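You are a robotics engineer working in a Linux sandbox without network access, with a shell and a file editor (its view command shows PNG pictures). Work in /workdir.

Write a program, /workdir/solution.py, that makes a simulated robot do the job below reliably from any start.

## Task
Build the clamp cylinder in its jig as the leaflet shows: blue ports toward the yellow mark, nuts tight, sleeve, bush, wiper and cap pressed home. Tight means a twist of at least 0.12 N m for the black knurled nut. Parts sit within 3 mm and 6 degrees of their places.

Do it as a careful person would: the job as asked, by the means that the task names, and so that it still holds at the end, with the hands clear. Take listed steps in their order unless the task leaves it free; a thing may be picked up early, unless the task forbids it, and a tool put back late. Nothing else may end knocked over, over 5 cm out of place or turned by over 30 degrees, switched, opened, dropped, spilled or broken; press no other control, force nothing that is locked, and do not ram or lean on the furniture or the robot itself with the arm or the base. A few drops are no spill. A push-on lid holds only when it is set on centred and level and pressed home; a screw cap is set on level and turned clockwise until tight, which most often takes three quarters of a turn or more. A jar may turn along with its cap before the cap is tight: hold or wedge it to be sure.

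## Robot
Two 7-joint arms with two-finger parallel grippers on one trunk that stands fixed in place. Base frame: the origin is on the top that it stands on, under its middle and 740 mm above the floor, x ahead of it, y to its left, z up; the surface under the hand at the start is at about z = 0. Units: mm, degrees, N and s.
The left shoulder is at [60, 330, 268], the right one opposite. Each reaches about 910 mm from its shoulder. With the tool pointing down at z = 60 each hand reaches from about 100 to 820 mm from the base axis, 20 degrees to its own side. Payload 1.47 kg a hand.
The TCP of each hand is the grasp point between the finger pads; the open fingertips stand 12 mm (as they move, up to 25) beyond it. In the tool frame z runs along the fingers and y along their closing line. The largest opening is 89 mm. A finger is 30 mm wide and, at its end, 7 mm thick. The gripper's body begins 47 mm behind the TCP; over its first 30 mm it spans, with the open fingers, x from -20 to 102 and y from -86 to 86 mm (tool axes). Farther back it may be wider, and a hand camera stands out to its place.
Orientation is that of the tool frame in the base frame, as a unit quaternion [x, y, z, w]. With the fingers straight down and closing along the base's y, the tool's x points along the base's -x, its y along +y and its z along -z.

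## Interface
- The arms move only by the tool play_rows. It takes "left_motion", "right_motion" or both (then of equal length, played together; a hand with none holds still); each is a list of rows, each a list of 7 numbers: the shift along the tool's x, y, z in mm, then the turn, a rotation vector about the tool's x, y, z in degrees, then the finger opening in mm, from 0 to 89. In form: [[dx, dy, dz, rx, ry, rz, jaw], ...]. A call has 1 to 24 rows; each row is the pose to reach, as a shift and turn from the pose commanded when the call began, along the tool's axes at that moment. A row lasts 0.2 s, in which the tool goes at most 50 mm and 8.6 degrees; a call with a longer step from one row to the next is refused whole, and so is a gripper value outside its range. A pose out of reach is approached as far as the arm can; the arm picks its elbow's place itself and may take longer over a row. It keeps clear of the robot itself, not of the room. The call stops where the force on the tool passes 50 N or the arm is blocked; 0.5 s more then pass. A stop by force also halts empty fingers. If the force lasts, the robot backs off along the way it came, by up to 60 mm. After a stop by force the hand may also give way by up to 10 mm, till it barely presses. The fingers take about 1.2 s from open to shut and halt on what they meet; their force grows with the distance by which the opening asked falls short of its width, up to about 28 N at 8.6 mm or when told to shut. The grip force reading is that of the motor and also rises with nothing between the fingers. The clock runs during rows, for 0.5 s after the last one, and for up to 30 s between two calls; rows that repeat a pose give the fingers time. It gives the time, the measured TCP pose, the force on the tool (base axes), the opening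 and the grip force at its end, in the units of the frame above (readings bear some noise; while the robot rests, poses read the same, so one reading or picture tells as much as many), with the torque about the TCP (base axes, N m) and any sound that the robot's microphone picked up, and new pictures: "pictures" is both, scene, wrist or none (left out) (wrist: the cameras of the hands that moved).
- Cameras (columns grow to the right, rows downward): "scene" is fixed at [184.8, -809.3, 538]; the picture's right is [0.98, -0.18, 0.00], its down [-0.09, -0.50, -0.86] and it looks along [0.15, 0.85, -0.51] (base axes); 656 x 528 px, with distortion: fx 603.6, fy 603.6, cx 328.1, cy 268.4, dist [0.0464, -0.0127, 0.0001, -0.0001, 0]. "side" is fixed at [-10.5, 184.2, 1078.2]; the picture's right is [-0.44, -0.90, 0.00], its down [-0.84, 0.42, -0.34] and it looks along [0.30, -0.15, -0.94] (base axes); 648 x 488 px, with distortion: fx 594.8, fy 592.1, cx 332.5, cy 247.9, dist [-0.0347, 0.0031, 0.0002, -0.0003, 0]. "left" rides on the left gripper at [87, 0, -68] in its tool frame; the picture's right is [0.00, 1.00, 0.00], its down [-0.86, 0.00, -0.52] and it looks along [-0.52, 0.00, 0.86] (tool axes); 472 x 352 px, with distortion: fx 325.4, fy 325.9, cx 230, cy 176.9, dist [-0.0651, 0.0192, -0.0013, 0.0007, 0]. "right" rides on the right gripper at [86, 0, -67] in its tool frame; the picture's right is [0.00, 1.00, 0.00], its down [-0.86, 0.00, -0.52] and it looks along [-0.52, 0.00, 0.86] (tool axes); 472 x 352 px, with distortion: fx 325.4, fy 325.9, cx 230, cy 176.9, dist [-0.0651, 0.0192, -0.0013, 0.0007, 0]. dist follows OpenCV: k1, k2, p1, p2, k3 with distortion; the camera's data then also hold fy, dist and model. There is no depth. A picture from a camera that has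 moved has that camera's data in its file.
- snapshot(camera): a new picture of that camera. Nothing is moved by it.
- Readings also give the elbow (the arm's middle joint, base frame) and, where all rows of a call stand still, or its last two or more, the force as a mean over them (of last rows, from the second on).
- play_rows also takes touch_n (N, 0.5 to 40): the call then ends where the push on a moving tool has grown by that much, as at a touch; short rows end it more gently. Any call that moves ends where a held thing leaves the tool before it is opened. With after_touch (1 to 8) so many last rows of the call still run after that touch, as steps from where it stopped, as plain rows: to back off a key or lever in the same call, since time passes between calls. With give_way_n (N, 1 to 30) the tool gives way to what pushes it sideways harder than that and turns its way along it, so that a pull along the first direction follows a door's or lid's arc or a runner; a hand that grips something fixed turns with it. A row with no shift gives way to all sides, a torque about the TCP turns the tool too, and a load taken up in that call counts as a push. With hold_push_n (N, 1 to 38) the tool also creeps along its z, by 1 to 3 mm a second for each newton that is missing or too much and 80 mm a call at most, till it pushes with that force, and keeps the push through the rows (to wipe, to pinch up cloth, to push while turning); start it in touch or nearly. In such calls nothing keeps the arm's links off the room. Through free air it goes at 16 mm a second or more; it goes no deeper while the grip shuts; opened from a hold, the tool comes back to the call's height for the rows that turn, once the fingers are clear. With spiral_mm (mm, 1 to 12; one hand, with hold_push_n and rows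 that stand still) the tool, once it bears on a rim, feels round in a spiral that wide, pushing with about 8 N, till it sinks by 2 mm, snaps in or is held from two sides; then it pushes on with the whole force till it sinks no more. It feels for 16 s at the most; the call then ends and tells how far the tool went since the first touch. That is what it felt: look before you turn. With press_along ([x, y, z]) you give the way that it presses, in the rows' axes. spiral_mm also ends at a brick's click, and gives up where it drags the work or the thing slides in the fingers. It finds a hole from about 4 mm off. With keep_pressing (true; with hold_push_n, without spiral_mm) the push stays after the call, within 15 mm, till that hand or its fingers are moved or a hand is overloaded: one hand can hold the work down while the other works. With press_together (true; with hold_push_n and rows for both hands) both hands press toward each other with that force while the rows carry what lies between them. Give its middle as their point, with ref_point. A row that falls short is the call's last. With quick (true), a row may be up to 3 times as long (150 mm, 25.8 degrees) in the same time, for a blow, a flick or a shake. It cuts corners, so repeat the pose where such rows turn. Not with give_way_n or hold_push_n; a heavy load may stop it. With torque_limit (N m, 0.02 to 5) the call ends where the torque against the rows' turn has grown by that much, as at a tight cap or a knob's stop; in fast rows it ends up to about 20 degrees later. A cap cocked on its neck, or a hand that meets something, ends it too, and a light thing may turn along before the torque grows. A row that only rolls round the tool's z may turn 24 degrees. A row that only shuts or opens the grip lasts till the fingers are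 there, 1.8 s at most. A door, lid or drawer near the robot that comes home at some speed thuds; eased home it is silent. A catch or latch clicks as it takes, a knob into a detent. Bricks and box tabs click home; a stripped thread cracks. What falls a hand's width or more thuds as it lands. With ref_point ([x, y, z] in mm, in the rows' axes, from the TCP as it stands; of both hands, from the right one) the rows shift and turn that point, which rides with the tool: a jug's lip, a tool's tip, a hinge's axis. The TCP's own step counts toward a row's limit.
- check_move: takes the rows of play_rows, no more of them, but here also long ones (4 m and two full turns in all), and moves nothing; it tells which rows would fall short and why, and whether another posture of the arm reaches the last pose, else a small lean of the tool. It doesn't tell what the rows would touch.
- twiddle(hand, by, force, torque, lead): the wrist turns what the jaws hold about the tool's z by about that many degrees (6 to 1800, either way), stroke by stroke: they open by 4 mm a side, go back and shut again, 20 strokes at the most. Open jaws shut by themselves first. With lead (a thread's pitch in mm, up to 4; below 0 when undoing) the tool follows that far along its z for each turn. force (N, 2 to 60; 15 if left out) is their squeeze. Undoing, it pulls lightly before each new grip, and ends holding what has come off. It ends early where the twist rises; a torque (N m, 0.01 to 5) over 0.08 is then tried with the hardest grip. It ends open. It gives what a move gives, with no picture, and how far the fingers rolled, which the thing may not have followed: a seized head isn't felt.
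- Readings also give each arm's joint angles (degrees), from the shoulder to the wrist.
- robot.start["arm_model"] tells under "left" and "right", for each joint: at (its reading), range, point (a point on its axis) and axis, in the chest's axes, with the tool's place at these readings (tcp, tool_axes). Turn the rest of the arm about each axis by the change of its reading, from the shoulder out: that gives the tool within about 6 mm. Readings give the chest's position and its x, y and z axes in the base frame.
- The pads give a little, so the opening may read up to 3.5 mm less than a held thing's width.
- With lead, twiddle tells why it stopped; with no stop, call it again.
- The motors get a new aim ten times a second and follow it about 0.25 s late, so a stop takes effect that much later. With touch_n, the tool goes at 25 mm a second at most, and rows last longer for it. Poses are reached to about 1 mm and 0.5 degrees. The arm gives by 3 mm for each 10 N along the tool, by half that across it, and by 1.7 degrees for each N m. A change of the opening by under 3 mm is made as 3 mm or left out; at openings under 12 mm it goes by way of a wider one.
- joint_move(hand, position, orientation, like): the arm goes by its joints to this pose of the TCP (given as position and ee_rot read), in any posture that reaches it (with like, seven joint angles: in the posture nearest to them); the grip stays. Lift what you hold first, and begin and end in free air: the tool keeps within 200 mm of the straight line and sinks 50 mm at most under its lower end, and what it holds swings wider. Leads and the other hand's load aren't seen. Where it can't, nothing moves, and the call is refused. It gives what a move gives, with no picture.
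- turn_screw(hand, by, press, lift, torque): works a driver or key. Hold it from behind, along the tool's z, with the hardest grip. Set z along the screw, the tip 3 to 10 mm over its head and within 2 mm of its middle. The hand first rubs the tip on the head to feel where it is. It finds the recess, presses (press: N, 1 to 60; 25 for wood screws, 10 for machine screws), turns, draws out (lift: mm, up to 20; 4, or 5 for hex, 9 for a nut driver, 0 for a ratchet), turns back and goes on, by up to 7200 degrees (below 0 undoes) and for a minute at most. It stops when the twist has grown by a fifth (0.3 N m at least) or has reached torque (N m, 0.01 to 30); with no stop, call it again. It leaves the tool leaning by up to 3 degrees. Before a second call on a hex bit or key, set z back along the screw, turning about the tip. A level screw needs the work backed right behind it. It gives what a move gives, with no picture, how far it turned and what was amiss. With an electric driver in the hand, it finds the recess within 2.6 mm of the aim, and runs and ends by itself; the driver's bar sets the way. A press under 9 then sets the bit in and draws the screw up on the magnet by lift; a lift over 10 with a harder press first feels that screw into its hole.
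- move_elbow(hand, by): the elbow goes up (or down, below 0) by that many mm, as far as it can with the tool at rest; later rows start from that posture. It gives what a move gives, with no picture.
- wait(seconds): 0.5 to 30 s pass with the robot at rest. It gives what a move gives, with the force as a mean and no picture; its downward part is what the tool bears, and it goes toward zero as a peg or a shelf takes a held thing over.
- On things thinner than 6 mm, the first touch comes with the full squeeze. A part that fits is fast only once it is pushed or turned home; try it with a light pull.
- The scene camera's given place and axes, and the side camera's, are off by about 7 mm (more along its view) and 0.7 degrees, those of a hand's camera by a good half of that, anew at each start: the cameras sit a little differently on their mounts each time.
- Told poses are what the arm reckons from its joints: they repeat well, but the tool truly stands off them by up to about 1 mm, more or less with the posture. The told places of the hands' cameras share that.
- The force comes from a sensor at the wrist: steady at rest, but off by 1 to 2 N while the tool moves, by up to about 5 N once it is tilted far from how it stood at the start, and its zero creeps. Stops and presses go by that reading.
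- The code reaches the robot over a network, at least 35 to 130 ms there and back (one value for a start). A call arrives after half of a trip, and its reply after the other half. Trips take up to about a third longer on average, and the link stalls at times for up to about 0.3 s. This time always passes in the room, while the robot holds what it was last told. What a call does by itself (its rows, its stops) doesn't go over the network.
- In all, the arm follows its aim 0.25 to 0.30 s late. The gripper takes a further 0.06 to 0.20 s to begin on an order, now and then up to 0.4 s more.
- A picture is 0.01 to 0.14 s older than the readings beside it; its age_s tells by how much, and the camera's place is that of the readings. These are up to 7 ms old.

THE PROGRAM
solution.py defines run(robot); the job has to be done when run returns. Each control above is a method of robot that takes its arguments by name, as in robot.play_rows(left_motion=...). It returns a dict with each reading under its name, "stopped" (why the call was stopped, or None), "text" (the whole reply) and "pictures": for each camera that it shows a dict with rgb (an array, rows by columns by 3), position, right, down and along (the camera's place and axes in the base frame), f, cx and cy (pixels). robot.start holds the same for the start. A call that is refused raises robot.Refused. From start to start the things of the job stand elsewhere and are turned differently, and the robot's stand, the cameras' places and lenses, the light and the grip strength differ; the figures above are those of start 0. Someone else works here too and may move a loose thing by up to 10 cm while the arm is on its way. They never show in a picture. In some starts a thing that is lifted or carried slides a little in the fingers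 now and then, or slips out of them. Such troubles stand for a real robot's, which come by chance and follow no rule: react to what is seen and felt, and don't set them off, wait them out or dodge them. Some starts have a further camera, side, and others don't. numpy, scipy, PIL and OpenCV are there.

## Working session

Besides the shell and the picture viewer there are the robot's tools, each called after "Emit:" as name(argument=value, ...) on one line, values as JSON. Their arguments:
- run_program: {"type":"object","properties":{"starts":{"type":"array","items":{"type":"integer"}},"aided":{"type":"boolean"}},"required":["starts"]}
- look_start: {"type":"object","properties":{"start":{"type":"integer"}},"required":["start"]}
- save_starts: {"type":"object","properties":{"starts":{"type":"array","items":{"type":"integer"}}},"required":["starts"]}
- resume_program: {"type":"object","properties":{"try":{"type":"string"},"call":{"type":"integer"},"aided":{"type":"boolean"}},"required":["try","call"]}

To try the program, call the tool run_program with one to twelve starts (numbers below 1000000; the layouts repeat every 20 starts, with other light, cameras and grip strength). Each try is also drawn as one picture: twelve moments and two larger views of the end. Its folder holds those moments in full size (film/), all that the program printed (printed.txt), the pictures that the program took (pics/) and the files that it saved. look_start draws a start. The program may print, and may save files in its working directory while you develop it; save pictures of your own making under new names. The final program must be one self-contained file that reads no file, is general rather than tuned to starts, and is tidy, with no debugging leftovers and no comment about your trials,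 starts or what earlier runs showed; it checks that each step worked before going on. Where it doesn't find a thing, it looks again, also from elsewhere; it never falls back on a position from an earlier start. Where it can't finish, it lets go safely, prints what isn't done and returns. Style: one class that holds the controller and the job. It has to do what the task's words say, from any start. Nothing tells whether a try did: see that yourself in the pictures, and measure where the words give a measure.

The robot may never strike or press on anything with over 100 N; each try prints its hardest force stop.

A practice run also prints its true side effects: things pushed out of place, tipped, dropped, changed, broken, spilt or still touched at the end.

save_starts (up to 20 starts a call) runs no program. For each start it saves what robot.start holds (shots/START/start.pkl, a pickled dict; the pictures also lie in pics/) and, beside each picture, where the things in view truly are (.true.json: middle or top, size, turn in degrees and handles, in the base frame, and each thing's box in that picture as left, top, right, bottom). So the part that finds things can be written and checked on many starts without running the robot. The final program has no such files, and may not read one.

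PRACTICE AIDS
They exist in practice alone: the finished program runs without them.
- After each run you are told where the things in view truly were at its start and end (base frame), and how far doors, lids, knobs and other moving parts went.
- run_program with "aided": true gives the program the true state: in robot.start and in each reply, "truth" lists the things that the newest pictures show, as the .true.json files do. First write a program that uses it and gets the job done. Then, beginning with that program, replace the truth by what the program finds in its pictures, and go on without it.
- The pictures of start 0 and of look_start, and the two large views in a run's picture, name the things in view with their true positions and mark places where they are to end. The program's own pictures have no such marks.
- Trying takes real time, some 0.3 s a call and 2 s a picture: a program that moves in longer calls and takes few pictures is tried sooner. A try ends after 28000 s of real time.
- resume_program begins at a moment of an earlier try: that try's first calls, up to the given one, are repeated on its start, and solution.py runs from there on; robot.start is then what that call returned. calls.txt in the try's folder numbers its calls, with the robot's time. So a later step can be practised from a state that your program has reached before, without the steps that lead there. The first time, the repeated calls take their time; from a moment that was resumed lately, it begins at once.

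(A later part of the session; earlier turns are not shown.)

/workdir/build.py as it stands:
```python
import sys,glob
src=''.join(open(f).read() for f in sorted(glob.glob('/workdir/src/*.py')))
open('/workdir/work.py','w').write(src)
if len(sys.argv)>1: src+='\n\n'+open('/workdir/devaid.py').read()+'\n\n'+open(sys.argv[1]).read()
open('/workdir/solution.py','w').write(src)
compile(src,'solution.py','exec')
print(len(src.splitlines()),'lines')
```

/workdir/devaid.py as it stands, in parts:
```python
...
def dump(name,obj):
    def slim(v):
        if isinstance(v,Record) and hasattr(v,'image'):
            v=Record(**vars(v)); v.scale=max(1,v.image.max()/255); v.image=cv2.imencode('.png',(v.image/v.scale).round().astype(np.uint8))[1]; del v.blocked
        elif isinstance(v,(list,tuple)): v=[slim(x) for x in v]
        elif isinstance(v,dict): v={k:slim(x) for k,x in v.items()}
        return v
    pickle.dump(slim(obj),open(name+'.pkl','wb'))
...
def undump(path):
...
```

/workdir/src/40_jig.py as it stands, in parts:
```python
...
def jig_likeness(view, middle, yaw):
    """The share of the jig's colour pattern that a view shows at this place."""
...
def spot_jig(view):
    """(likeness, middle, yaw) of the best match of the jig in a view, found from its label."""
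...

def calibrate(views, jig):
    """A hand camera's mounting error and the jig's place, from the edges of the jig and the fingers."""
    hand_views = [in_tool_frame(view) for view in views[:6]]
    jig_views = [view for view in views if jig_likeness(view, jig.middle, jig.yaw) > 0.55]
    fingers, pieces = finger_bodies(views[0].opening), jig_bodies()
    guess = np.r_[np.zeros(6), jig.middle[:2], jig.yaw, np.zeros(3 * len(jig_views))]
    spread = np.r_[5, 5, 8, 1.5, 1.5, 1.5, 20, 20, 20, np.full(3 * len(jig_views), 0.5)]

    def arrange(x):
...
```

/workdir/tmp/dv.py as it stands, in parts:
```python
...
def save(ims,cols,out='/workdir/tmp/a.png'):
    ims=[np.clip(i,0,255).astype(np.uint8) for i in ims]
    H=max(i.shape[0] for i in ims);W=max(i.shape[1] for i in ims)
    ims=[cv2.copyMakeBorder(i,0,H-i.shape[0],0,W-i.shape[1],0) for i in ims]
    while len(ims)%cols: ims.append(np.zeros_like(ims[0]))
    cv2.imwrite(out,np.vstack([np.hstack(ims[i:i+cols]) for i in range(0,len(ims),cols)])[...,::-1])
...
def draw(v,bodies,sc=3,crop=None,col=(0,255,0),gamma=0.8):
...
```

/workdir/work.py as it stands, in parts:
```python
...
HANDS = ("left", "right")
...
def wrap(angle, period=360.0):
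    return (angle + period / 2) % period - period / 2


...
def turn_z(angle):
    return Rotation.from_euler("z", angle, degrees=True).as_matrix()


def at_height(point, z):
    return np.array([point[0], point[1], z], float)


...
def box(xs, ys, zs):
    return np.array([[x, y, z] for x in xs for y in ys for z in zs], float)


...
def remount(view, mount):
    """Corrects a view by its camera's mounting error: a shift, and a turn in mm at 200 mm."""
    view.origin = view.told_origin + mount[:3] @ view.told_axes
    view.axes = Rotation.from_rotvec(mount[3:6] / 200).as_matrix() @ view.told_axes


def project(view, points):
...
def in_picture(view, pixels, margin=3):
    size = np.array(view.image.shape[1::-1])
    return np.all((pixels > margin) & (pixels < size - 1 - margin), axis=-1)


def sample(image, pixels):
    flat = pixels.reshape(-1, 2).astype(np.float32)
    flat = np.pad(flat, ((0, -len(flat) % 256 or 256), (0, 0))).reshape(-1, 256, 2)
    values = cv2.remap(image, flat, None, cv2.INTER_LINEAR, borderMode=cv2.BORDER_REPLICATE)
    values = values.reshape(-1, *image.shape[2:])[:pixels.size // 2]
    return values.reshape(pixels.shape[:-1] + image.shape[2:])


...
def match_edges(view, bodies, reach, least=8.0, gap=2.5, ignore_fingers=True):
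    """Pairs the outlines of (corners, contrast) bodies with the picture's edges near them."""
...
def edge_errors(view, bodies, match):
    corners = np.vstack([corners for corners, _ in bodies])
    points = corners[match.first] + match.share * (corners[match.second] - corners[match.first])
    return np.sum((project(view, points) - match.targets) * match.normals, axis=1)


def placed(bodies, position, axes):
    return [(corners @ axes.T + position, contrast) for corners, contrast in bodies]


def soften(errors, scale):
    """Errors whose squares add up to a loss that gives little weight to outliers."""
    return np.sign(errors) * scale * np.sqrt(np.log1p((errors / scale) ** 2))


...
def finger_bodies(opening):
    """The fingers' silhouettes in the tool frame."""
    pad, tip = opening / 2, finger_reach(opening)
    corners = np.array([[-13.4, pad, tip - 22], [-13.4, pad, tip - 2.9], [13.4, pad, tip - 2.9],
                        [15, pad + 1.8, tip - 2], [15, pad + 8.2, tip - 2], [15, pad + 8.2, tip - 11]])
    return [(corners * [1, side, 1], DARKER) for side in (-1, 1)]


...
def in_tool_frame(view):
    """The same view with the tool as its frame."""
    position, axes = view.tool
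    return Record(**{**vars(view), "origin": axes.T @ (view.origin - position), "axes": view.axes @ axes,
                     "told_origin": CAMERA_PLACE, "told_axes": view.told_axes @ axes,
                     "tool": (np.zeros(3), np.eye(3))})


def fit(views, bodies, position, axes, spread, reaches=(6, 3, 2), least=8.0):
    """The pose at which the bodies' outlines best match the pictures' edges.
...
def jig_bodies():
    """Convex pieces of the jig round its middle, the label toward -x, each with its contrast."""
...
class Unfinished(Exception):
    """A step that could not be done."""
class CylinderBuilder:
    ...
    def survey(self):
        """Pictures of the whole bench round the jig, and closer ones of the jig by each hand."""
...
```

Emit:
run_program(starts=[30,31,32,33,34,35,36,37,38,39], aided=true)

```text
start 30: the program ran to its end; ended at 71 s after 64 calls; force stops 0; side effects: none; picture: runs/039_start30/film.png
truly, at the start (base frame, mm): end cover middle [452.0, 128.0, 59.0], turned 139.0 degrees; piston rod middle [331.0, 156.0, 64.0], turned -71.0 degrees; black gasket middle [462.0, 361.0, 28.0], turned -88.0 degrees; black gasket middle [465.0, 277.0, 28.0], turned -88.0 degrees; blue piston seal middle [372.0, 358.0, 29.0], turned -88.0 degrees; white guide ring middle [375.0, 274.0, 29.0], turned -88.0 degrees; dark piston plate middle [552.0, 364.0, 29.0], turned -88.0 degrees; cylinder barrel middle [275.0, 46.0, 28.0], turned -5.0 degrees; rod cover middle [542.0, -100.0, 14.0], turned 158.0 degrees; brass cushion sleeve middle [536.0, 8.0, 7.0], turned -136.0 degrees; bronze rod bush middle [301.0, -88.0, 12.0], turned -131.0 degrees; green wiper ring middle [491.0, -300.0, 30.0], turned -96.0 degrees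; red thread cap middle [227.0, -317.0, 9.0], turned -56.0 degrees; black knurled nut middle [228.0, -24.0, 8.0], turned -36.0 degrees; black knurled nut middle [447.0, -150.0, 8.0], turned 141.0 degrees; black knurled nut middle [405.0, -247.0, 26.0], turned 114.0 degrees
truly, at the end (base frame, mm): end cover middle [452.0, 128.0, 59.0], turned 139.0 degrees; piston rod middle [331.0, 156.0, 64.0], turned -71.0 degrees; black gasket middle [465.0, 277.0, 28.0], turned -88.0 degrees; blue piston seal middle [372.0, 358.0, 29.0], turned -88.0 degrees; white guide ring middle [375.0, 274.0, 29.0], turned -88.0 degrees; cylinder barrel middle [275.0, 46.0, 28.0], turned -5.0 degrees; rod cover middle [542.0, -100.0, 14.0], turned 158.0 degrees; brass cushion sleeve middle [536.0, 8.0, 7.0], turned -136.0 degrees; bronze rod bush middle [301.0, -88.0, 12.0], turned -131.0 degrees; green wiper ring middle [491.0, -300.0, 30.0], turned -96.0 degrees; red thread cap middle [227.0, -317.0, 9.0], turned -56.0 degrees; black knurled nut middle [228.0, -24.0, 8.0], turned -36.0 degrees; black knurled nut middle [447.0, -150.0, 8.0], turned 141.0 degrees; black knurled nut middle [405.0, -247.0, 26.0], turned 114.0 degrees; black knurled nut middle [222.0, -208.0, 8.0], turned -21.0 degrees; grey parts board middle [464.0, -272.0, 14.0], turned -96.0 degrees
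15 16 namespace(middle=array([400. ,  -0.9,   0. ]), yaw=np.float64(-0.08054789395933183)) 5

start 31: the program ran to its end; ended at 72 s after 64 calls; force stops 0; side effects: none; picture: runs/039_start31/film.png
truly, at the start (base frame, mm): end cover middle [312.0, 41.0, 59.0], turned -168.0 degrees; piston rod middle [471.0, 11.0, 64.0], turned 69.0 degrees; black gasket middle [345.0, 285.0, 28.0], turned -64.0 degrees; black gasket middle [381.0, 209.0, 28.0], turned -64.0 degrees; blue piston seal middle [264.0, 246.0, 29.0], turned -64.0 degrees; white guide ring middle [300.0, 170.0, 29.0], turned -64.0 degrees; dark piston plate middle [426.0, 324.0, 29.0], turned -64.0 degrees; cylinder barrel middle [209.0, -45.0, 28.0], turned -125.0 degrees; rod cover middle [331.0, -195.0, 14.0], turned 16.0 degrees; brass cushion sleeve middle [547.0, -19.0, 7.0], turned 137.0 degrees; bronze rod bush middle [570.0, -272.0, 12.0], turned -31.0 degrees; green wiper ring middle [362.0, -394.0, 30.0], turned -89.0 degrees; red thread cap middle [236.0, -279.0, 9.0], turned -54.0 degrees; black knurled nut middle [500.0, -382.0, 8.0], turned -25.0 degrees; black knurled nut middle [528.0, -433.0, 8.0], turned 30.0 degrees; black knurled nut middle [424.0, -343.0, 8.0], turned 14.0 degrees
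truly, at the end (base frame, mm): end cover middle [312.0, 41.0, 59.0], turned -168.0 degrees; piston rod middle [471.0, 11.0, 64.0], turned 69.0 degrees; black gasket middle [345.0, 285.0, 28.0], turned -64.0 degrees; black gasket middle [381.0, 209.0, 28.0], turned -64.0 degrees; blue piston seal middle [264.0, 246.0, 29.0], turned -64.0 degrees; white guide ring middle [300.0, 170.0, 29.0], turned -64.0 degrees; dark piston plate middle [426.0, 324.0, 29.0], turned -64.0 degrees; cylinder barrel middle [209.0, -45.0, 28.0], turned -125.0 degrees; rod cover middle [331.0, -195.0, 14.0], turned 16.0 degrees; brass cushion sleeve middle [547.0, -19.0, 7.0], turned 137.0 degrees; bronze rod bush middle [570.0, -272.0, 12.0], turned -31.0 degrees; green wiper ring middle [362.0, -394.0, 30.0], turned -89.0 degrees; red thread cap middle [236.0, -279.0, 9.0], turned -54.0 degrees; black knurled nut middle [500.0, -382.0, 8.0], turned -25.0 degrees; black knurled nut middle [528.0, -433.0, 8.0], turned 30.0 degrees; black knurled nut middle [424.0, -343.0, 8.0], turned 14.0 degrees
15 16 namespace(middle=array([397.5, -99. ,   0. ]), yaw=np.float64(0.07408973944097037)) 5

start 32: the program ran to its end; ended at 68 s after 72 calls; force stops 0; side effects: none; picture: runs/039_start32/film.png
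truly, at the start (base frame, mm): end cover middle [253.0, -153.0, 59.0], turned 19.0 degrees; piston rod middle [349.0, -71.0, 64.0], turned -113.0 degrees; black gasket middle [246.0, 173.0, 28.0], turned -67.0 degrees; black gasket middle [279.0, 95.0, 28.0], turned -67.0 degrees; blue piston seal middle [163.0, 138.0, 29.0], turned -67.0 degrees; white guide ring middle [196.0, 60.0, 29.0], turned -67.0 degrees; dark piston plate middle [329.0, 208.0, 29.0], turned -67.0 degrees; cylinder barrel middle [200.0, -408.0, 28.0], turned 99.0 degrees; rod cover middle [462.0, -374.0, 14.0], turned -114.0 degrees; brass cushion sleeve middle [232.0, -572.0, 7.0], turned 68.0 degrees; bronze rod bush middle [243.0, -227.0, 12.0], turned -144.0 degrees; green wiper ring middle [370.0, -490.0, 30.0], turned -90.0 degrees; red thread cap middle [394.0, -199.0, 19.0], turned 79.0 degrees; black knurled nut middle [480.0, -202.0, 8.0], turned 125.0 degrees; black knurled nut middle [284.0, -622.0, 8.0], turned 126.0 degrees; black knurled nut middle [379.0, -396.0, 26.0], turned 175.0 degrees
truly, at the end (base frame, mm): end cover middle [253.0, -153.0, 59.0], turned 19.0 degrees; piston rod middle [349.0, -71.0, 64.0], turned -113.0 degrees; black gasket middle [246.0, 173.0, 28.0], turned -67.0 degrees; black gasket middle [279.0, 95.0, 28.0], turned -67.0 degrees; blue piston seal middle [163.0, 138.0, 29.0], turned -67.0 degrees; white guide ring middle [196.0, 60.0, 29.0], turned -67.0 degrees; dark piston plate middle [329.0, 208.0, 29.0], turned -67.0 degrees; cylinder barrel middle [200.0, -408.0, 28.0], turned 99.0 degrees; rod cover middle [462.0, -374.0, 14.0], turned -114.0 degrees; brass cushion sleeve middle [232.0, -572.0, 7.0], turned 68.0 degrees; bronze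 rod bush middle [243.0, -227.0, 12.0], turned -144.0 degrees; green wiper ring middle [370.0, -490.0, 30.0], turned -90.0 degrees; red thread cap middle [394.0, -199.0, 19.0], turned 79.0 degrees; black knurled nut middle [480.0, -202.0, 8.0], turned 125.0 degrees; black knurled nut middle [284.0, -622.0, 8.0], turned 126.0 degrees; black knurled nut middle [379.0, -396.0, 26.0], turned 175.0 degrees
15 16 namespace(middle=array([ 400.4, -199.9,    0. ]), yaw=np.float64(0.03326882844562762)) 4

start 33: the program ran to its end; ended at 78 s after 67 calls; force stops 0; side effects: none; picture: runs/039_start33/film.png
truly, at the start (base frame, mm): end cover middle [536.0, 385.0, 59.0], turned 9.0 degrees; piston rod middle [533.0, 221.0, 64.0], turned -158.0 degrees; black gasket middle [330.0, 350.0, 28.0], turned -107.0 degrees; black gasket middle [306.0, 269.0, 28.0], turned -107.0 degrees; blue piston seal middle [244.0, 376.0, 29.0], turned -107.0 degrees; white guide ring middle [219.0, 295.0, 29.0], turned -107.0 degrees; dark piston plate middle [416.0, 323.0, 29.0], turned -107.0 degrees; cylinder barrel middle [212.0, 102.0, 28.0], turned -112.0 degrees; rod cover middle [554.0, -53.0, 14.0], turned -78.0 degrees; brass cushion sleeve middle [429.0, -253.0, 7.0], turned 176.0 degrees; bronze rod bush middle [509.0, 141.0, 12.0], turned 64.0 degrees; green wiper ring middle [370.0, -190.0, 30.0], turned -90.0 degrees; red thread cap middle [253.0, -95.0, 8.0], turned 110.0 degrees; black knurled nut middle [251.0, -177.0, 8.0], turned 111.0 degrees; black knurled nut middle [513.0, 12.0, 8.0], turned 62.0 degrees; black knurled nut middle [376.0, -308.0, 8.0], turned 1.0 degrees
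truly, at the end (base frame, mm): end cover middle [536.0, 385.0, 59.0], turned 9.0 degrees; piston rod middle [533.0, 221.0, 64.0], turned -158.0 degrees; black gasket middle [330.0, 350.0, 28.0], turned -107.0 degrees; black gasket middle [306.0, 269.0, 28.0], turned -107.0 degrees; blue piston seal middle [244.0, 376.0, 29.0], turned -107.0 degrees; white guide ring middle [219.0, 295.0, 29.0], turned -107.0 degrees; dark piston plate middle [416.0, 323.0, 29.0], turned -107.0 degrees; cylinder barrel middle [212.0, 102.0, 28.0], turned -112.0 degrees; rod cover middle [554.0, -53.0, 14.0], turned -78.0 degrees; brass cushion sleeve middle [429.0, -253.0, 7.0], turned 176.0 degrees; bronze rod bush middle [509.0, 141.0, 12.0], turned 64.0 degrees; green wiper ring middle [370.0, -190.0, 30.0], turned -90.0 degrees; red thread cap middle [253.0, -95.0, 8.0], turned 110.0 degrees; black knurled nut middle [251.0, -177.0, 8.0], turned 111.0 degrees; black knurled nut middle [513.0, 12.0, 8.0], turned 62.0 degrees; black knurled nut middle [376.0, -308.0, 8.0], turned 1.0 degrees
15 16 namespace(middle=array([400.4, 100. ,   0. ]), yaw=np.float64(-0.015394845774770292)) 4

start 34: the program ran to its end; ended at 69 s after 66 calls; force stops 0; side effects: none; picture: runs/039_start34/film.png
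truly, at the start (base frame, mm): end cover middle [209.0, 313.0, 59.0], turned -72.0 degrees; piston rod middle [435.0, 102.0, 64.0], turned -143.0 degrees; black gasket middle [295.0, 541.0, 28.0], turned -64.0 degrees; black gasket middle [331.0, 465.0, 28.0], turned -64.0 degrees; blue piston seal middle [214.0, 501.0, 29.0], turned -64.0 degrees; white guide ring middle [250.0, 426.0, 29.0], turned -64.0 degrees; dark piston plate middle [376.0, 580.0, 29.0], turned -64.0 degrees; cylinder barrel middle [157.0, 75.0, 28.0], turned -31.0 degrees; rod cover middle [403.0, -47.0, 14.0], turned -41.0 degrees; brass cushion sleeve middle [133.0, -59.0, 7.0], turned 104.0 degrees; bronze rod bush middle [157.0, 198.0, 12.0], turned -68.0 degrees; green wiper ring middle [265.0, -129.0, 30.0], turned -89.0 degrees; red thread cap middle [226.0, -110.0, 27.0], turned -167.0 degrees; black knurled nut middle [199.0, 248.0, 8.0], turned -11.0 degrees; black knurled nut middle [323.0, -112.0, 8.0], turned -70.0 degrees; black knurled nut middle [287.0, 144.0, 18.0], turned -138.0 degrees
truly, at the end (base frame, mm): end cover middle [209.0, 313.0, 59.0], turned -72.0 degrees; piston rod middle [435.0, 102.0, 64.0], turned -143.0 degrees; black gasket middle [295.0, 541.0, 28.0], turned -64.0 degrees; black gasket middle [331.0, 465.0, 28.0], turned -64.0 degrees; blue piston seal middle [214.0, 501.0, 29.0], turned -64.0 degrees; white guide ring middle [250.0, 426.0, 29.0], turned -64.0 degrees; dark piston plate middle [376.0, 580.0, 29.0], turned -64.0 degrees; cylinder barrel middle [157.0, 75.0, 28.0], turned -31.0 degrees; rod cover middle [403.0, -47.0, 14.0], turned -41.0 degrees; brass cushion sleeve middle [133.0, -59.0, 7.0], turned 104.0 degrees; bronze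 rod bush middle [157.0, 198.0, 12.0], turned -68.0 degrees; green wiper ring middle [265.0, -129.0, 30.0], turned -89.0 degrees; red thread cap middle [226.0, -110.0, 27.0], turned -167.0 degrees; black knurled nut middle [199.0, 248.0, 8.0], turned -11.0 degrees; black knurled nut middle [323.0, -112.0, 8.0], turned -70.0 degrees; black knurled nut middle [287.0, 144.0, 18.0], turned -138.0 degrees
15 16 namespace(middle=array([300.4, 150.3,   0. ]), yaw=np.float64(0.013424011913803408)) 4

start 35: the program ran to its end; ended at 65 s after 65 calls; force stops 0; side effects: none; picture: runs/039_start35/film.png
truly, at the start (base frame, mm): end cover middle [511.0, 224.0, 59.0], turned 7.0 degrees; piston rod middle [181.0, 388.0, 64.0], turned 173.0 degrees; black gasket middle [434.0, 445.0, 28.0], turned -113.0 degrees; black gasket middle [402.0, 368.0, 28.0], turned -113.0 degrees; blue piston seal middle [351.0, 480.0, 29.0], turned -113.0 degrees; white guide ring middle [319.0, 402.0, 29.0], turned -113.0 degrees; dark piston plate middle [517.0, 410.0, 29.0], turned -113.0 degrees; cylinder barrel middle [178.0, 103.0, 28.0], turned 38.0 degrees; rod cover middle [323.0, -179.0, 14.0], turned -103.0 degrees; brass cushion sleeve middle [362.0, -17.0, 7.0], turned 60.0 degrees; bronze rod bush middle [412.0, 223.0, 12.0], turned -70.0 degrees; green wiper ring middle [492.0, -182.0, 30.0], turned -80.0 degrees; red thread cap middle [289.0, -309.0, 9.0], turned -129.0 degrees; black knurled nut middle [242.0, 197.0, 8.0], turned -5.0 degrees; black knurled nut middle [434.0, -176.0, 26.0], turned -15.0 degrees; black knurled nut middle [275.0, 24.0, 8.0], turned -6.0 degrees
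truly, at the end (base frame, mm): end cover middle [511.0, 224.0, 59.0], turned 7.0 degrees; piston rod middle [181.0, 388.0, 64.0], turned 173.0 degrees; black gasket middle [434.0, 445.0, 28.0], turned -113.0 degrees; black gasket middle [402.0, 368.0, 28.0], turned -113.0 degrees; blue piston seal middle [351.0, 480.0, 29.0], turned -113.0 degrees; white guide ring middle [319.0, 402.0, 29.0], turned -113.0 degrees; dark piston plate middle [517.0, 410.0, 29.0], turned -113.0 degrees; cylinder barrel middle [178.0, 103.0, 28.0], turned 38.0 degrees; rod cover middle [323.0, -179.0, 14.0], turned -103.0 degrees; brass cushion sleeve middle [362.0, -17.0, 7.0], turned 60.0 degrees; bronze rod bush middle [412.0, 223.0, 12.0], turned -70.0 degrees; green wiper ring middle [492.0, -182.0, 30.0], turned -80.0 degrees; red thread cap middle [289.0, -309.0, 9.0], turned -129.0 degrees; black knurled nut middle [242.0, 197.0, 8.0], turned -5.0 degrees; black knurled nut middle [434.0, -176.0, 26.0], turned -15.0 degrees; black knurled nut middle [275.0, 24.0, 8.0], turned -6.0 degrees
15 16 namespace(middle=array([399.8,  99.9,   0. ]), yaw=np.float64(0.007145441352781044)) 4

start 36: the program ran to its end; ended at 74 s after 67 calls; force stops 0; side effects: none; picture: runs/039_start36/film.png
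truly, at the start (base frame, mm): end cover middle [345.0, 29.0, 59.0], turned 146.0 degrees; piston rod middle [451.0, 28.0, 64.0], turned 172.0 degrees; black gasket middle [397.0, 276.0, 28.0], turned -68.0 degrees; black gasket middle [428.0, 198.0, 28.0], turned -68.0 degrees; blue piston seal middle [313.0, 243.0, 29.0], turned -68.0 degrees; white guide ring middle [344.0, 165.0, 29.0], turned -68.0 degrees; dark piston plate middle [480.0, 309.0, 29.0], turned -68.0 degrees; cylinder barrel middle [529.0, -95.0, 28.0], turned -33.0 degrees; rod cover middle [242.0, -193.0, 14.0], turned -94.0 degrees; brass cushion sleeve middle [257.0, -432.0, 7.0], turned -45.0 degrees; bronze rod bush middle [397.0, -540.0, 12.0], turned 140.0 degrees; green wiper ring middle [400.0, -417.0, 30.0], turned -91.0 degrees; red thread cap middle [504.0, -274.0, 9.0], turned -58.0 degrees; black knurled nut middle [381.0, -230.0, 8.0], turned -159.0 degrees; black knurled nut middle [308.0, -311.0, 26.0], turned -1.0 degrees; black knurled nut middle [244.0, -96.0, 8.0], turned -142.0 degrees
truly, at the end (base frame, mm): end cover middle [345.0, 29.0, 59.0], turned 146.0 degrees; piston rod middle [451.0, 28.0, 64.0], turned 172.0 degrees; black gasket middle [397.0, 276.0, 28.0], turned -68.0 degrees; black gasket middle [428.0, 198.0, 28.0], turned -68.0 degrees; blue piston seal middle [313.0, 243.0, 29.0], turned -68.0 degrees; white guide ring middle [344.0, 165.0, 29.0], turned -68.0 degrees; dark piston plate middle [480.0, 309.0, 29.0], turned -68.0 degrees; cylinder barrel middle [529.0, -95.0, 28.0], turned -33.0 degrees; rod cover middle [242.0, -193.0, 14.0], turned -94.0 degrees; brass cushion sleeve middle [257.0, -432.0, 7.0], turned -45.0 degrees; bronze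 rod bush middle [397.0, -540.0, 12.0], turned 140.0 degrees; green wiper ring middle [400.0, -417.0, 30.0], turned -91.0 degrees; red thread cap middle [504.0, -274.0, 9.0], turned -58.0 degrees; black knurled nut middle [381.0, -230.0, 8.0], turned -159.0 degrees; black knurled nut middle [308.0, -311.0, 26.0], turned -1.0 degrees; black knurled nut middle [244.0, -96.0, 8.0], turned -142.0 degrees
15 16 namespace(middle=array([400.3, -99.9,   0. ]), yaw=np.float64(-0.006448552098401591)) 5

start 37: the program ran to its end; ended at 69 s after 69 calls; force stops 0; side effects: none; picture: runs/039_start37/film.png
truly, at the start (base frame, mm): end cover middle [344.0, 361.0, 59.0], turned 43.0 degrees; piston rod middle [481.0, 411.0, 64.0], turned -92.0 degrees; black gasket middle [291.0, 588.0, 28.0], turned -111.0 degrees; black gasket middle [262.0, 510.0, 28.0], turned -111.0 degrees; blue piston seal middle [207.0, 620.0, 29.0], turned -111.0 degrees; white guide ring middle [178.0, 541.0, 29.0], turned -111.0 degrees; dark piston plate middle [376.0, 557.0, 29.0], turned -111.0 degrees; cylinder barrel middle [429.0, -168.0, 28.0], turned -96.0 degrees; rod cover middle [430.0, -55.0, 14.0], turned -2.0 degrees; brass cushion sleeve middle [323.0, -192.0, 7.0], turned 149.0 degrees; bronze rod bush middle [174.0, 272.0, 12.0], turned -105.0 degrees; green wiper ring middle [320.0, -90.0, 30.0], turned -90.0 degrees; red thread cap middle [244.0, -197.0, 9.0], turned -141.0 degrees; black knurled nut middle [459.0, 283.0, 8.0], turned 107.0 degrees; black knurled nut middle [211.0, -83.0, 8.0], turned 37.0 degrees; black knurled nut middle [194.0, -123.0, 8.0], turned -46.0 degrees
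truly, at the end (base frame, mm): end cover middle [344.0, 361.0, 59.0], turned 43.0 degrees; piston rod middle [481.0, 411.0, 64.0], turned -92.0 degrees; black gasket middle [291.0, 588.0, 28.0], turned -111.0 degrees; black gasket middle [262.0, 510.0, 28.0], turned -111.0 degrees; blue piston seal middle [207.0, 620.0, 29.0], turned -111.0 degrees; white guide ring middle [178.0, 541.0, 29.0], turned -111.0 degrees; dark piston plate middle [376.0, 557.0, 29.0], turned -111.0 degrees; cylinder barrel middle [429.0, -168.0, 28.0], turned -96.0 degrees; rod cover middle [430.0, -55.0, 14.0], turned -2.0 degrees; brass cushion sleeve middle [323.0, -192.0, 7.0], turned 149.0 degrees; bronze rod bush middle [174.0, 272.0, 12.0], turned -105.0 degrees; green wiper ring middle [320.0, -90.0, 30.0], turned -90.0 degrees; red thread cap middle [244.0, -197.0, 9.0], turned -141.0 degrees; black knurled nut middle [459.0, 283.0, 8.0], turned 107.0 degrees; black knurled nut middle [211.0, -83.0, 8.0], turned 37.0 degrees; black knurled nut middle [194.0, -123.0, 8.0], turned -46.0 degrees
15 16 namespace(middle=array([350. , 199.3,   0. ]), yaw=np.float64(0.138845844740962)) 5

start 38: the program ran to its end; ended at 72 s after 62 calls; force stops 0; side effects: none; picture: runs/039_start38/film.png
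truly, at the start (base frame, mm): end cover middle [494.0, -141.0, 59.0], turned 142.0 degrees; piston rod middle [282.0, 247.0, 64.0], turned -6.0 degrees; black gasket middle [197.0, -28.0, 28.0], turned -21.0 degrees; black gasket middle [275.0, -58.0, 28.0], turned -21.0 degrees; blue piston seal middle [164.0, -112.0, 29.0], turned -21.0 degrees; white guide ring middle [243.0, -142.0, 29.0], turned -21.0 degrees; dark piston plate middle [229.0, 56.0, 29.0], turned -21.0 degrees; cylinder barrel middle [637.0, 156.0, 28.0], turned -98.0 degrees; rod cover middle [751.0, 195.0, 14.0], turned -52.0 degrees; brass cushion sleeve middle [574.0, -49.0, 7.0], turned 174.0 degrees; bronze rod bush middle [618.0, -42.0, 12.0], turned 95.0 degrees; green wiper ring middle [839.0, 13.0, 30.0], turned -12.0 degrees; red thread cap middle [658.0, 79.0, 9.0], turned 57.0 degrees; black knurled nut middle [609.0, 60.0, 18.0], turned -15.0 degrees; black knurled nut middle [557.0, 145.0, 7.0], turned 47.0 degrees; black knurled nut middle [798.0, 78.0, 7.0], turned 80.0 degrees
truly, at the end (base frame, mm): end cover middle [494.0, -141.0, 59.0], turned 142.0 degrees; piston rod middle [282.0, 247.0, 64.0], turned -6.0 degrees; black gasket middle [197.0, -28.0, 28.0], turned -21.0 degrees; black gasket middle [275.0, -58.0, 28.0], turned -21.0 degrees; blue piston seal middle [164.0, -112.0, 29.0], turned -21.0 degrees; white guide ring middle [243.0, -142.0, 29.0], turned -21.0 degrees; dark piston plate middle [229.0, 56.0, 29.0], turned -21.0 degrees; cylinder barrel middle [637.0, 156.0, 28.0], turned -98.0 degrees; rod cover middle [751.0, 195.0, 14.0], turned -52.0 degrees; brass cushion sleeve middle [574.0, -49.0, 7.0], turned 174.0 degrees; bronze rod bush middle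 [618.0, -42.0, 12.0], turned 95.0 degrees; green wiper ring middle [839.0, 13.0, 30.0], turned -12.0 degrees; red thread cap middle [658.0, 79.0, 9.0], turned 57.0 degrees; black knurled nut middle [609.0, 60.0, 18.0], turned -15.0 degrees; black knurled nut middle [557.0, 145.0, 7.0], turned 47.0 degrees; black knurled nut middle [798.0, 78.0, 7.0], turned 80.0 degrees
15 15 namespace(middle=array([549.9,  50. ,   0. ]), yaw=np.float64(90.04239450058316)) 4

start 39: the program ran to its end; ended at 72 s after 64 calls; force stops 0; side effects: none; picture: runs/039_start39/film.png
truly, at the start (base frame, mm): end cover middle [497.0, 321.0, 59.0], turned -67.0 degrees; piston rod middle [575.0, 609.0, 64.0], turned 109.0 degrees; black gasket middle [278.0, 583.0, 28.0], turned -80.0 degrees; black gasket middle [293.0, 500.0, 28.0], turned -80.0 degrees; blue piston seal middle [189.0, 567.0, 29.0], turned -80.0 degrees; white guide ring middle [204.0, 485.0, 29.0], turned -80.0 degrees; dark piston plate middle [367.0, 599.0, 29.0], turned -80.0 degrees; cylinder barrel middle [546.0, 178.0, 28.0], turned -153.0 degrees; rod cover middle [511.0, -9.0, 14.0], turned 114.0 degrees; brass cushion sleeve middle [386.0, 333.0, 7.0], turned 144.0 degrees; bronze rod bush middle [445.0, -128.0, 12.0], turned 62.0 degrees; green wiper ring middle [339.0, -62.0, 30.0], turned -88.0 degrees; red thread cap middle [354.0, 203.0, 18.0], turned -139.0 degrees; black knurled nut middle [398.0, -98.0, 7.0], turned 44.0 degrees; black knurled nut middle [437.0, 91.0, 8.0], turned 130.0 degrees; black knurled nut middle [508.0, -156.0, 8.0], turned 108.0 degrees
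truly, at the end (base frame, mm): end cover middle [497.0, 321.0, 59.0], turned -67.0 degrees; piston rod middle [575.0, 609.0, 64.0], turned 109.0 degrees; black gasket middle [278.0, 583.0, 28.0], turned -80.0 degrees; black gasket middle [293.0, 500.0, 28.0], turned -80.0 degrees; blue piston seal middle [189.0, 567.0, 29.0], turned -80.0 degrees; white guide ring middle [204.0, 485.0, 29.0], turned -80.0 degrees; cylinder barrel middle [546.0, 178.0, 28.0], turned -153.0 degrees; rod cover middle [511.0, -9.0, 14.0], turned 114.0 degrees; brass cushion sleeve middle [386.0, 333.0, 7.0], turned 144.0 degrees; bronze rod bush middle [445.0, -128.0, 12.0], turned 62.0 degrees; green wiper ring middle [339.0, -62.0, 30.0], turned -88.0 degrees; red thread cap middle [354.0, 203.0, 18.0], turned -139.0 degrees; black knurled nut middle [398.0, -98.0, 7.0], turned 44.0 degrees; black knurled nut middle [437.0, 91.0, 8.0], turned 130.0 degrees; black knurled nut middle [508.0, -156.0, 8.0], turned 108.0 degrees; black knurled nut middle [207.0, 26.0, 8.0], turned 156.0 degrees
15 16 namespace(middle=array([398.8, 196.5,   0. ]), yaw=np.float64(2.156383160677098)) 4
```

```bash
cd /workdir
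cd tmp && cat >> dv.py <<'E'
def sv(s): return undump(glob.glob(f'/workdir/runs/03[89]_start{s}/survey.pkl')[0])
E
cat > a.py <<'E'
from dv import *
for s in range(20,40):
    d=sv(s); print(s,{h:d['jig_by'][h][:2].round(1).tolist() for h in HANDS},[d['mount'][h].round(1).tolist() for h in HANDS] if s in(30,31,37,39) else '')
ims=[]
for s in (31,39):
    d=sv(s)
    for k in (0,2,9):
        v=d['views'][k]; ims.append(draw(v,placed(jig_bodies(),d['jig_by'][v.camera],turn_z(d['jig'].yaw)),2,crop=15))
save(ims,3)
E
python3 a.py
```

```text
20 {'left': [350.1, 49.3], 'right': [349.7, 49.8]} 
21 {'left': [349.8, 199.9], 'right': [351.0, 199.8]} 
22 {'left': [400.6, -100.7], 'right': [400.1, -100.5]} 
23 {'left': [249.9, 150.5], 'right': [250.4, 150.4]} 
24 {'left': [399.1, -1.5], 'right': [400.3, -0.5]} 
25 {'left': [400.2, 99.7], 'right': [399.9, 99.6]} 
26 {'left': [349.5, 249.4], 'right': [350.2, 249.8]} 
27 {'left': [399.6, 200.0], 'right': [399.8, 199.8]} 
28 {'left': [349.4, 149.9], 'right': [350.5, 149.9]} 
29 {'left': [350.3, 149.8], 'right': [350.3, 149.7]} 
30 {'left': [399.8, -0.5], 'right': [400.1, -1.3]} [[-0.7, -0.8, -1.2, 0.0, 0.4, 1.6], [0.7, 2.7, 0.7, 0.3, -0.8, -0.6]]
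31 {'left': [395.2, -98.2], 'right': [399.7, -99.7]} [[-5.1, -2.6, 1.2, 2.6, 0.3, -0.4], [1.9, 0.9, 5.3, 1.2, -1.8, 0.5]]
32 {'left': [400.9, -199.5], 'right': [399.9, -200.4]} 
33 {'left': [400.6, 99.7], 'right': [400.3, 100.3]} 
34 {'left': [300.4, 150.1], 'right': [300.3, 150.5]} 
35 {'left': [399.7, 99.8], 'right': [399.9, 99.9]} 
36 {'left': [400.1, -100.0], 'right': [400.5, -99.8]} 
37 {'left': [350.5, 198.7], 'right': [349.5, 199.8]} [[1.3, 1.2, -0.8, -1.1, 0.5, 0.4], [0.4, 1.3, 0.2, -0.0, -0.4, 0.2]]
38 {'left': [549.9, 49.6], 'right': [549.8, 50.4]} 
39 {'left': [396.8, 192.9], 'right': [400.7, 200.1]} [[-2.0, 5.8, 0.9, -11.0, -2.1, 14.8], [1.0, -0.7, -0.9, 2.0, -0.5, 0.5]]
```

View /workdir/tmp/a.png

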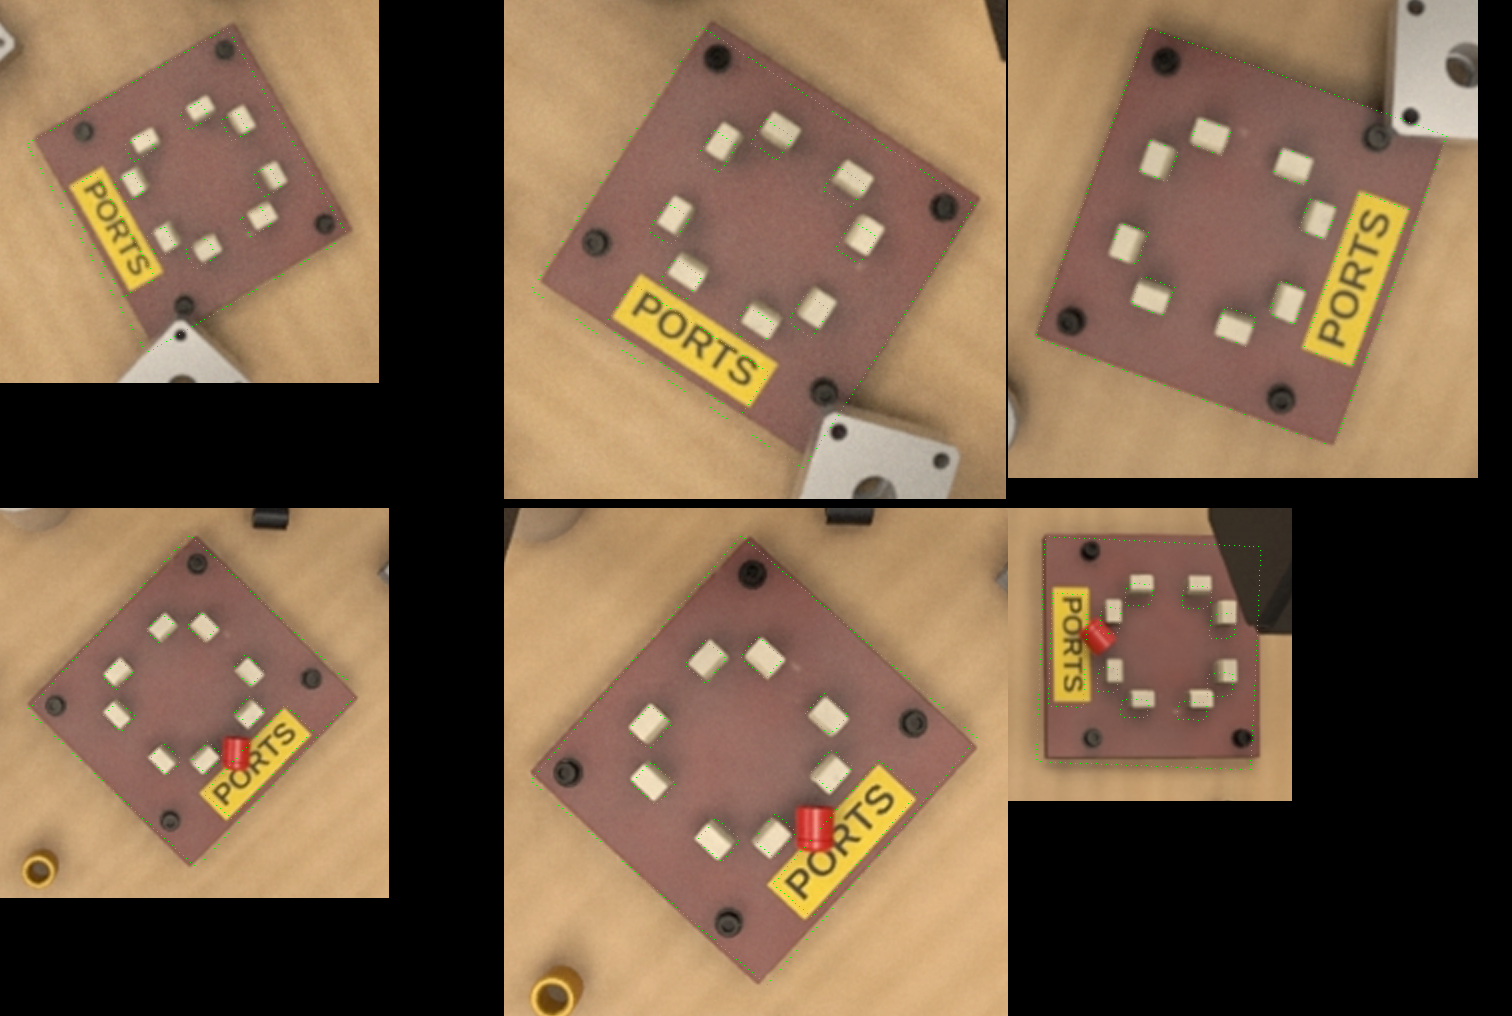

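```bash
cd /workdir && python3 - <<'E'
s=open('src/40_jig.py').read()
i=s.index('def calibrate')
s=s[:i]+'''def jig_edges(view, jig):
    """The jig's edges in one view, found round its rough place; None where it hardly shows."""
    tops = np.vstack([box((32.5, 39), (side - 5, side, side + 5), [22]) @ turn_z(90 * quarter).T
                      for quarter in range(4) for side in (-18.1, 18.1)])
    middles = jig.middle + box(np.arange(-20, 21, 2), np.arange(-20, 21, 2), [0])
    guesses = []
    for yaw in jig.yaw + np.arange(-6, 7, 2):
        green = sample(view.image, project(view, middles[:, None] + tops @ turn_z(yaw).T))[..., 1].mean(1)
        guesses.append((green.max(), middles[green.argmax()], yaw))
    _, middle, yaw = max(guesses, key=lambda guess: guess[0])
    if jig_likeness(view, middle, yaw) < 0.6:
        return None
    found = fit([view], jig_bodies(), middle, turn_z(yaw), (3, 3, 8, 1, 1, 2), (5, 3, 2), 12)
    if found.match < 0.45:
        return None
    return match_edges(view, placed(jig_bodies(), found.position, found.axes), 2, 12)


def calibrate(views, jig):
    """A hand camera's mounting error and the jig's place, from the edges of the jig and the fingers."""
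    hand_views = [in_tool_frame(view) for view in views[:6]]
    sightings = [(view, jig_edges(view, jig)) for view in views]
    jig_views = [view for view, edges in sightings if edges]
    if len(jig_views) < 2:
        raise Unfinished("the jig could not be measured")
    fingers, pieces = finger_bodies(views[0].opening), jig_bodies()
    guess = np.r_[np.zeros(6), jig.middle[:2], jig.yaw, np.zeros(3 * len(jig_views))]
    spread = np.r_[5, 5, 8, 1.5, 1.5, 1.5, 20, 20, 20, np.full(3 * len(jig_views), 0.5)]

    def arrange(x):
        for view in hand_views + jig_views:
            remount(view, x)
        for view, stray in zip(jig_views, x[9:].reshape(-1, 3)):
            view.origin = view.origin + stray
        bodies = placed(pieces, at_height(x[6:8], 0), turn_z(x[8]))
        return [(view, bodies) for view in jig_views] + [(view, fingers) for view in hand_views]

    def errors(x, matches, scale):
        edges = [soften(edge_errors(view, bodies, match), scale) * 12 / math.sqrt(len(match.first) + 20)
                 for (view, bodies), match in zip(arrange(x), matches)]
        return np.concatenate(edges + [(x - guess) / spread])

    jig_matches = [edges for _, edges in sightings if edges]
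    x = least_squares(errors, guess, args=(jig_matches, 10.0), max_nfev=8).x
    for reach in (16, 8, 4, 2, 2):
        arrange(x)
        matches = [match_edges(view, fingers, reach, 20, ignore_fingers=False) for view in hand_views]
        x = least_squares(errors, x, args=(jig_matches + matches, max(0.4, reach / 6)), max_nfev=8).x
    for view in views:
        remount(view, x)
    return x[:6], at_height(x[6:8], 0), x[8]


'''
open('src/40_jig.py','w').write(s)
E
python3 build.py; cd tmp; cat > recal.py <<'E'
from dv import *
import time
for s in range(20,40):
    d=sv(s); t0=time.time()
    for v in d['views']: remount(v,np.zeros(6))
    _,m,y=spot_jig(d['views'][0]); jig=Record(middle=m,yaw=y); out=[]
    T=(d['jig'].middle/50).round()*50
    for h in HANDS:
        vs=[v for v in d['views'] if v.camera==h]
        mount,mid,yaw=calibrate(vs,jig); out.append((mid-T)[:2].round(1).tolist()+[round(float(wrap(yaw,90)),2)]); old=d['mount'][h]; d['mount'][h]=mount; d['jig_by'][h]=mid; d['yaw_'+h]=yaw
        out.append(float(np.abs(mount-old).max().round(1)))
        for v in d['close']:
            if v.camera==h: remount(v,mount)
    d['jig']=Record(middle=(d['jig_by']['left']+d['jig_by']['right'])/2,yaw=(d['yaw_left']+d['yaw_right'])/2)
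    print(s,(m-T)[:2].round(),round(wrap(y,90)),out,round(time.time()-t0,1))
    dump(f'/workdir/data/s{s}',d)
E
mkdir -p /workdir/data; python3 recal.py
```

```text
668 lines
20 [ 0. -2.] -4 [[0.1, -0.7, -0.02], 0.0, [-0.3, -0.2, -0.02], 0.0] 2.5
21 [7. 3.] 0 [[-0.2, -0.1, -0.01], 0.1, [1.0, -0.2, 0.0], 0.0] 2.4
22 [3. 3.] 0 [[0.6, -0.7, 0.03], 0.0, [0.1, -0.5, 0.03], 0.0] 2.2
23 [ 1. -4.] -4 [[-0.2, 0.7, -0.04], 0.2, [0.4, 0.4, 0.07], 0.0] 1.9
24 [-5.  1.] -1 [[-0.9, -1.5, -0.07], 0.0, [0.3, -0.5, -0.02], 0.0] 2.4
25 [-2. -0.] 0 [[0.3, -0.3, -0.02], 0.1, [-0.0, -0.3, 0.07], 0.0] 2.3
26 [-4. -5.] -4 [[-0.5, -0.5, -0.0], 0.0, [0.2, -0.2, 0.02], 0.0] 2.2
27 [-2. -1.] -4 [[-0.4, 0.0, 0.03], 0.0, [-0.2, -0.2, 0.03], 0.0] 2.1
28 [-2.  5.] 0 [[-0.6, -0.1, -0.02], 0.0, [0.5, -0.1, 0.06], 0.0] 2.3
29 [-2.  5.] 0 [[0.3, 0.0, 0.01], 0.1, [0.3, -0.3, 0.03], 0.0] 2.2
30 [-4. -1.] 0 [[-0.2, -0.5, 0.0], 0.0, [0.1, -1.3, -0.15], 0.0] 2.5
31 [-6.  3.] 0 [[-0.4, -0.2, 0.01], 1.9, [-0.3, 0.3, 0.06], 0.0] 2.3
32 [-0. -2.] 0 [[0.9, 0.5, 0.05], 0.0, [-0.1, -0.4, 0.01], 0.0] 2.3
33 [ 1. -6.] 0 [[0.6, -0.3, -0.04], 0.0, [0.3, 0.3, 0.02], 0.0] 2.6
34 [1. 4.] 4 [[0.4, 0.0, -0.03], 0.1, [0.3, 0.5, 0.05], 0.0] 2.4
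35 [-2. -7.] -4 [[-0.5, -0.3, 0.01], 0.4, [-0.1, -0.1, 0.03], 0.0] 2.6
36 [-1. -9.] -4 [[0.1, 0.0, -0.0], 0.0, [0.5, 0.2, -0.02], 0.0] 2.5
37 [-2. -1.] 0 [[0.5, -1.2, 0.13], 0.0, [-0.5, -0.2, 0.15], 0.0] 2.4
38 [4. 4.] 0 [[-0.0, -0.3, 0.06], 0.0, [-0.3, 0.4, 0.01], 0.1] 2.2
39 [-3.  1.] 0 [[-0.1, -0.1, -0.04], 15.5, [0.7, 0.1, -0.06], 0.0] 2.2
```

```bash
cd /workdir
cd tmp && sed -i "s#^def sv(s).*#def sv(s): return undump(f'/workdir/data/s{s}.pkl')#" dv.py && cat > a.py <<'E'
from dv import *
ims=[]
for s in (23,38,26,34):
    d=sv(s); J=d['jig']
    X,Y=np.meshgrid(np.arange(-400,400,1.5),np.arange(600,-600,-1.5),indexing='xy')
    P=np.stack([X,Y,np.full_like(X,14)],-1)@turn_z(J.yaw).T+J.middle
    best=np.full(X.shape,-9.); im=np.zeros(X.shape+(3,))
    for v in d['views']:
        px=project(v,P); ok=in_picture(v,px)&(sample(v.blocked,px)==0); r=v.origin-P; q=np.where(ok,r[...,2]/np.linalg.norm(r,axis=-1),-9)
        m=q>best; im[m]=sample(v.image,px)[m]; best=np.maximum(best,q)
    ims.append(np.rot90(im))
save(ims,2)
print([(t['name'],t['size'],t['foot_top_z']) for s in range(20,40) for t in sv(s)['things'] if 'board' in t['name']][:4])
E
python3 a.py
```

```text
[]
```

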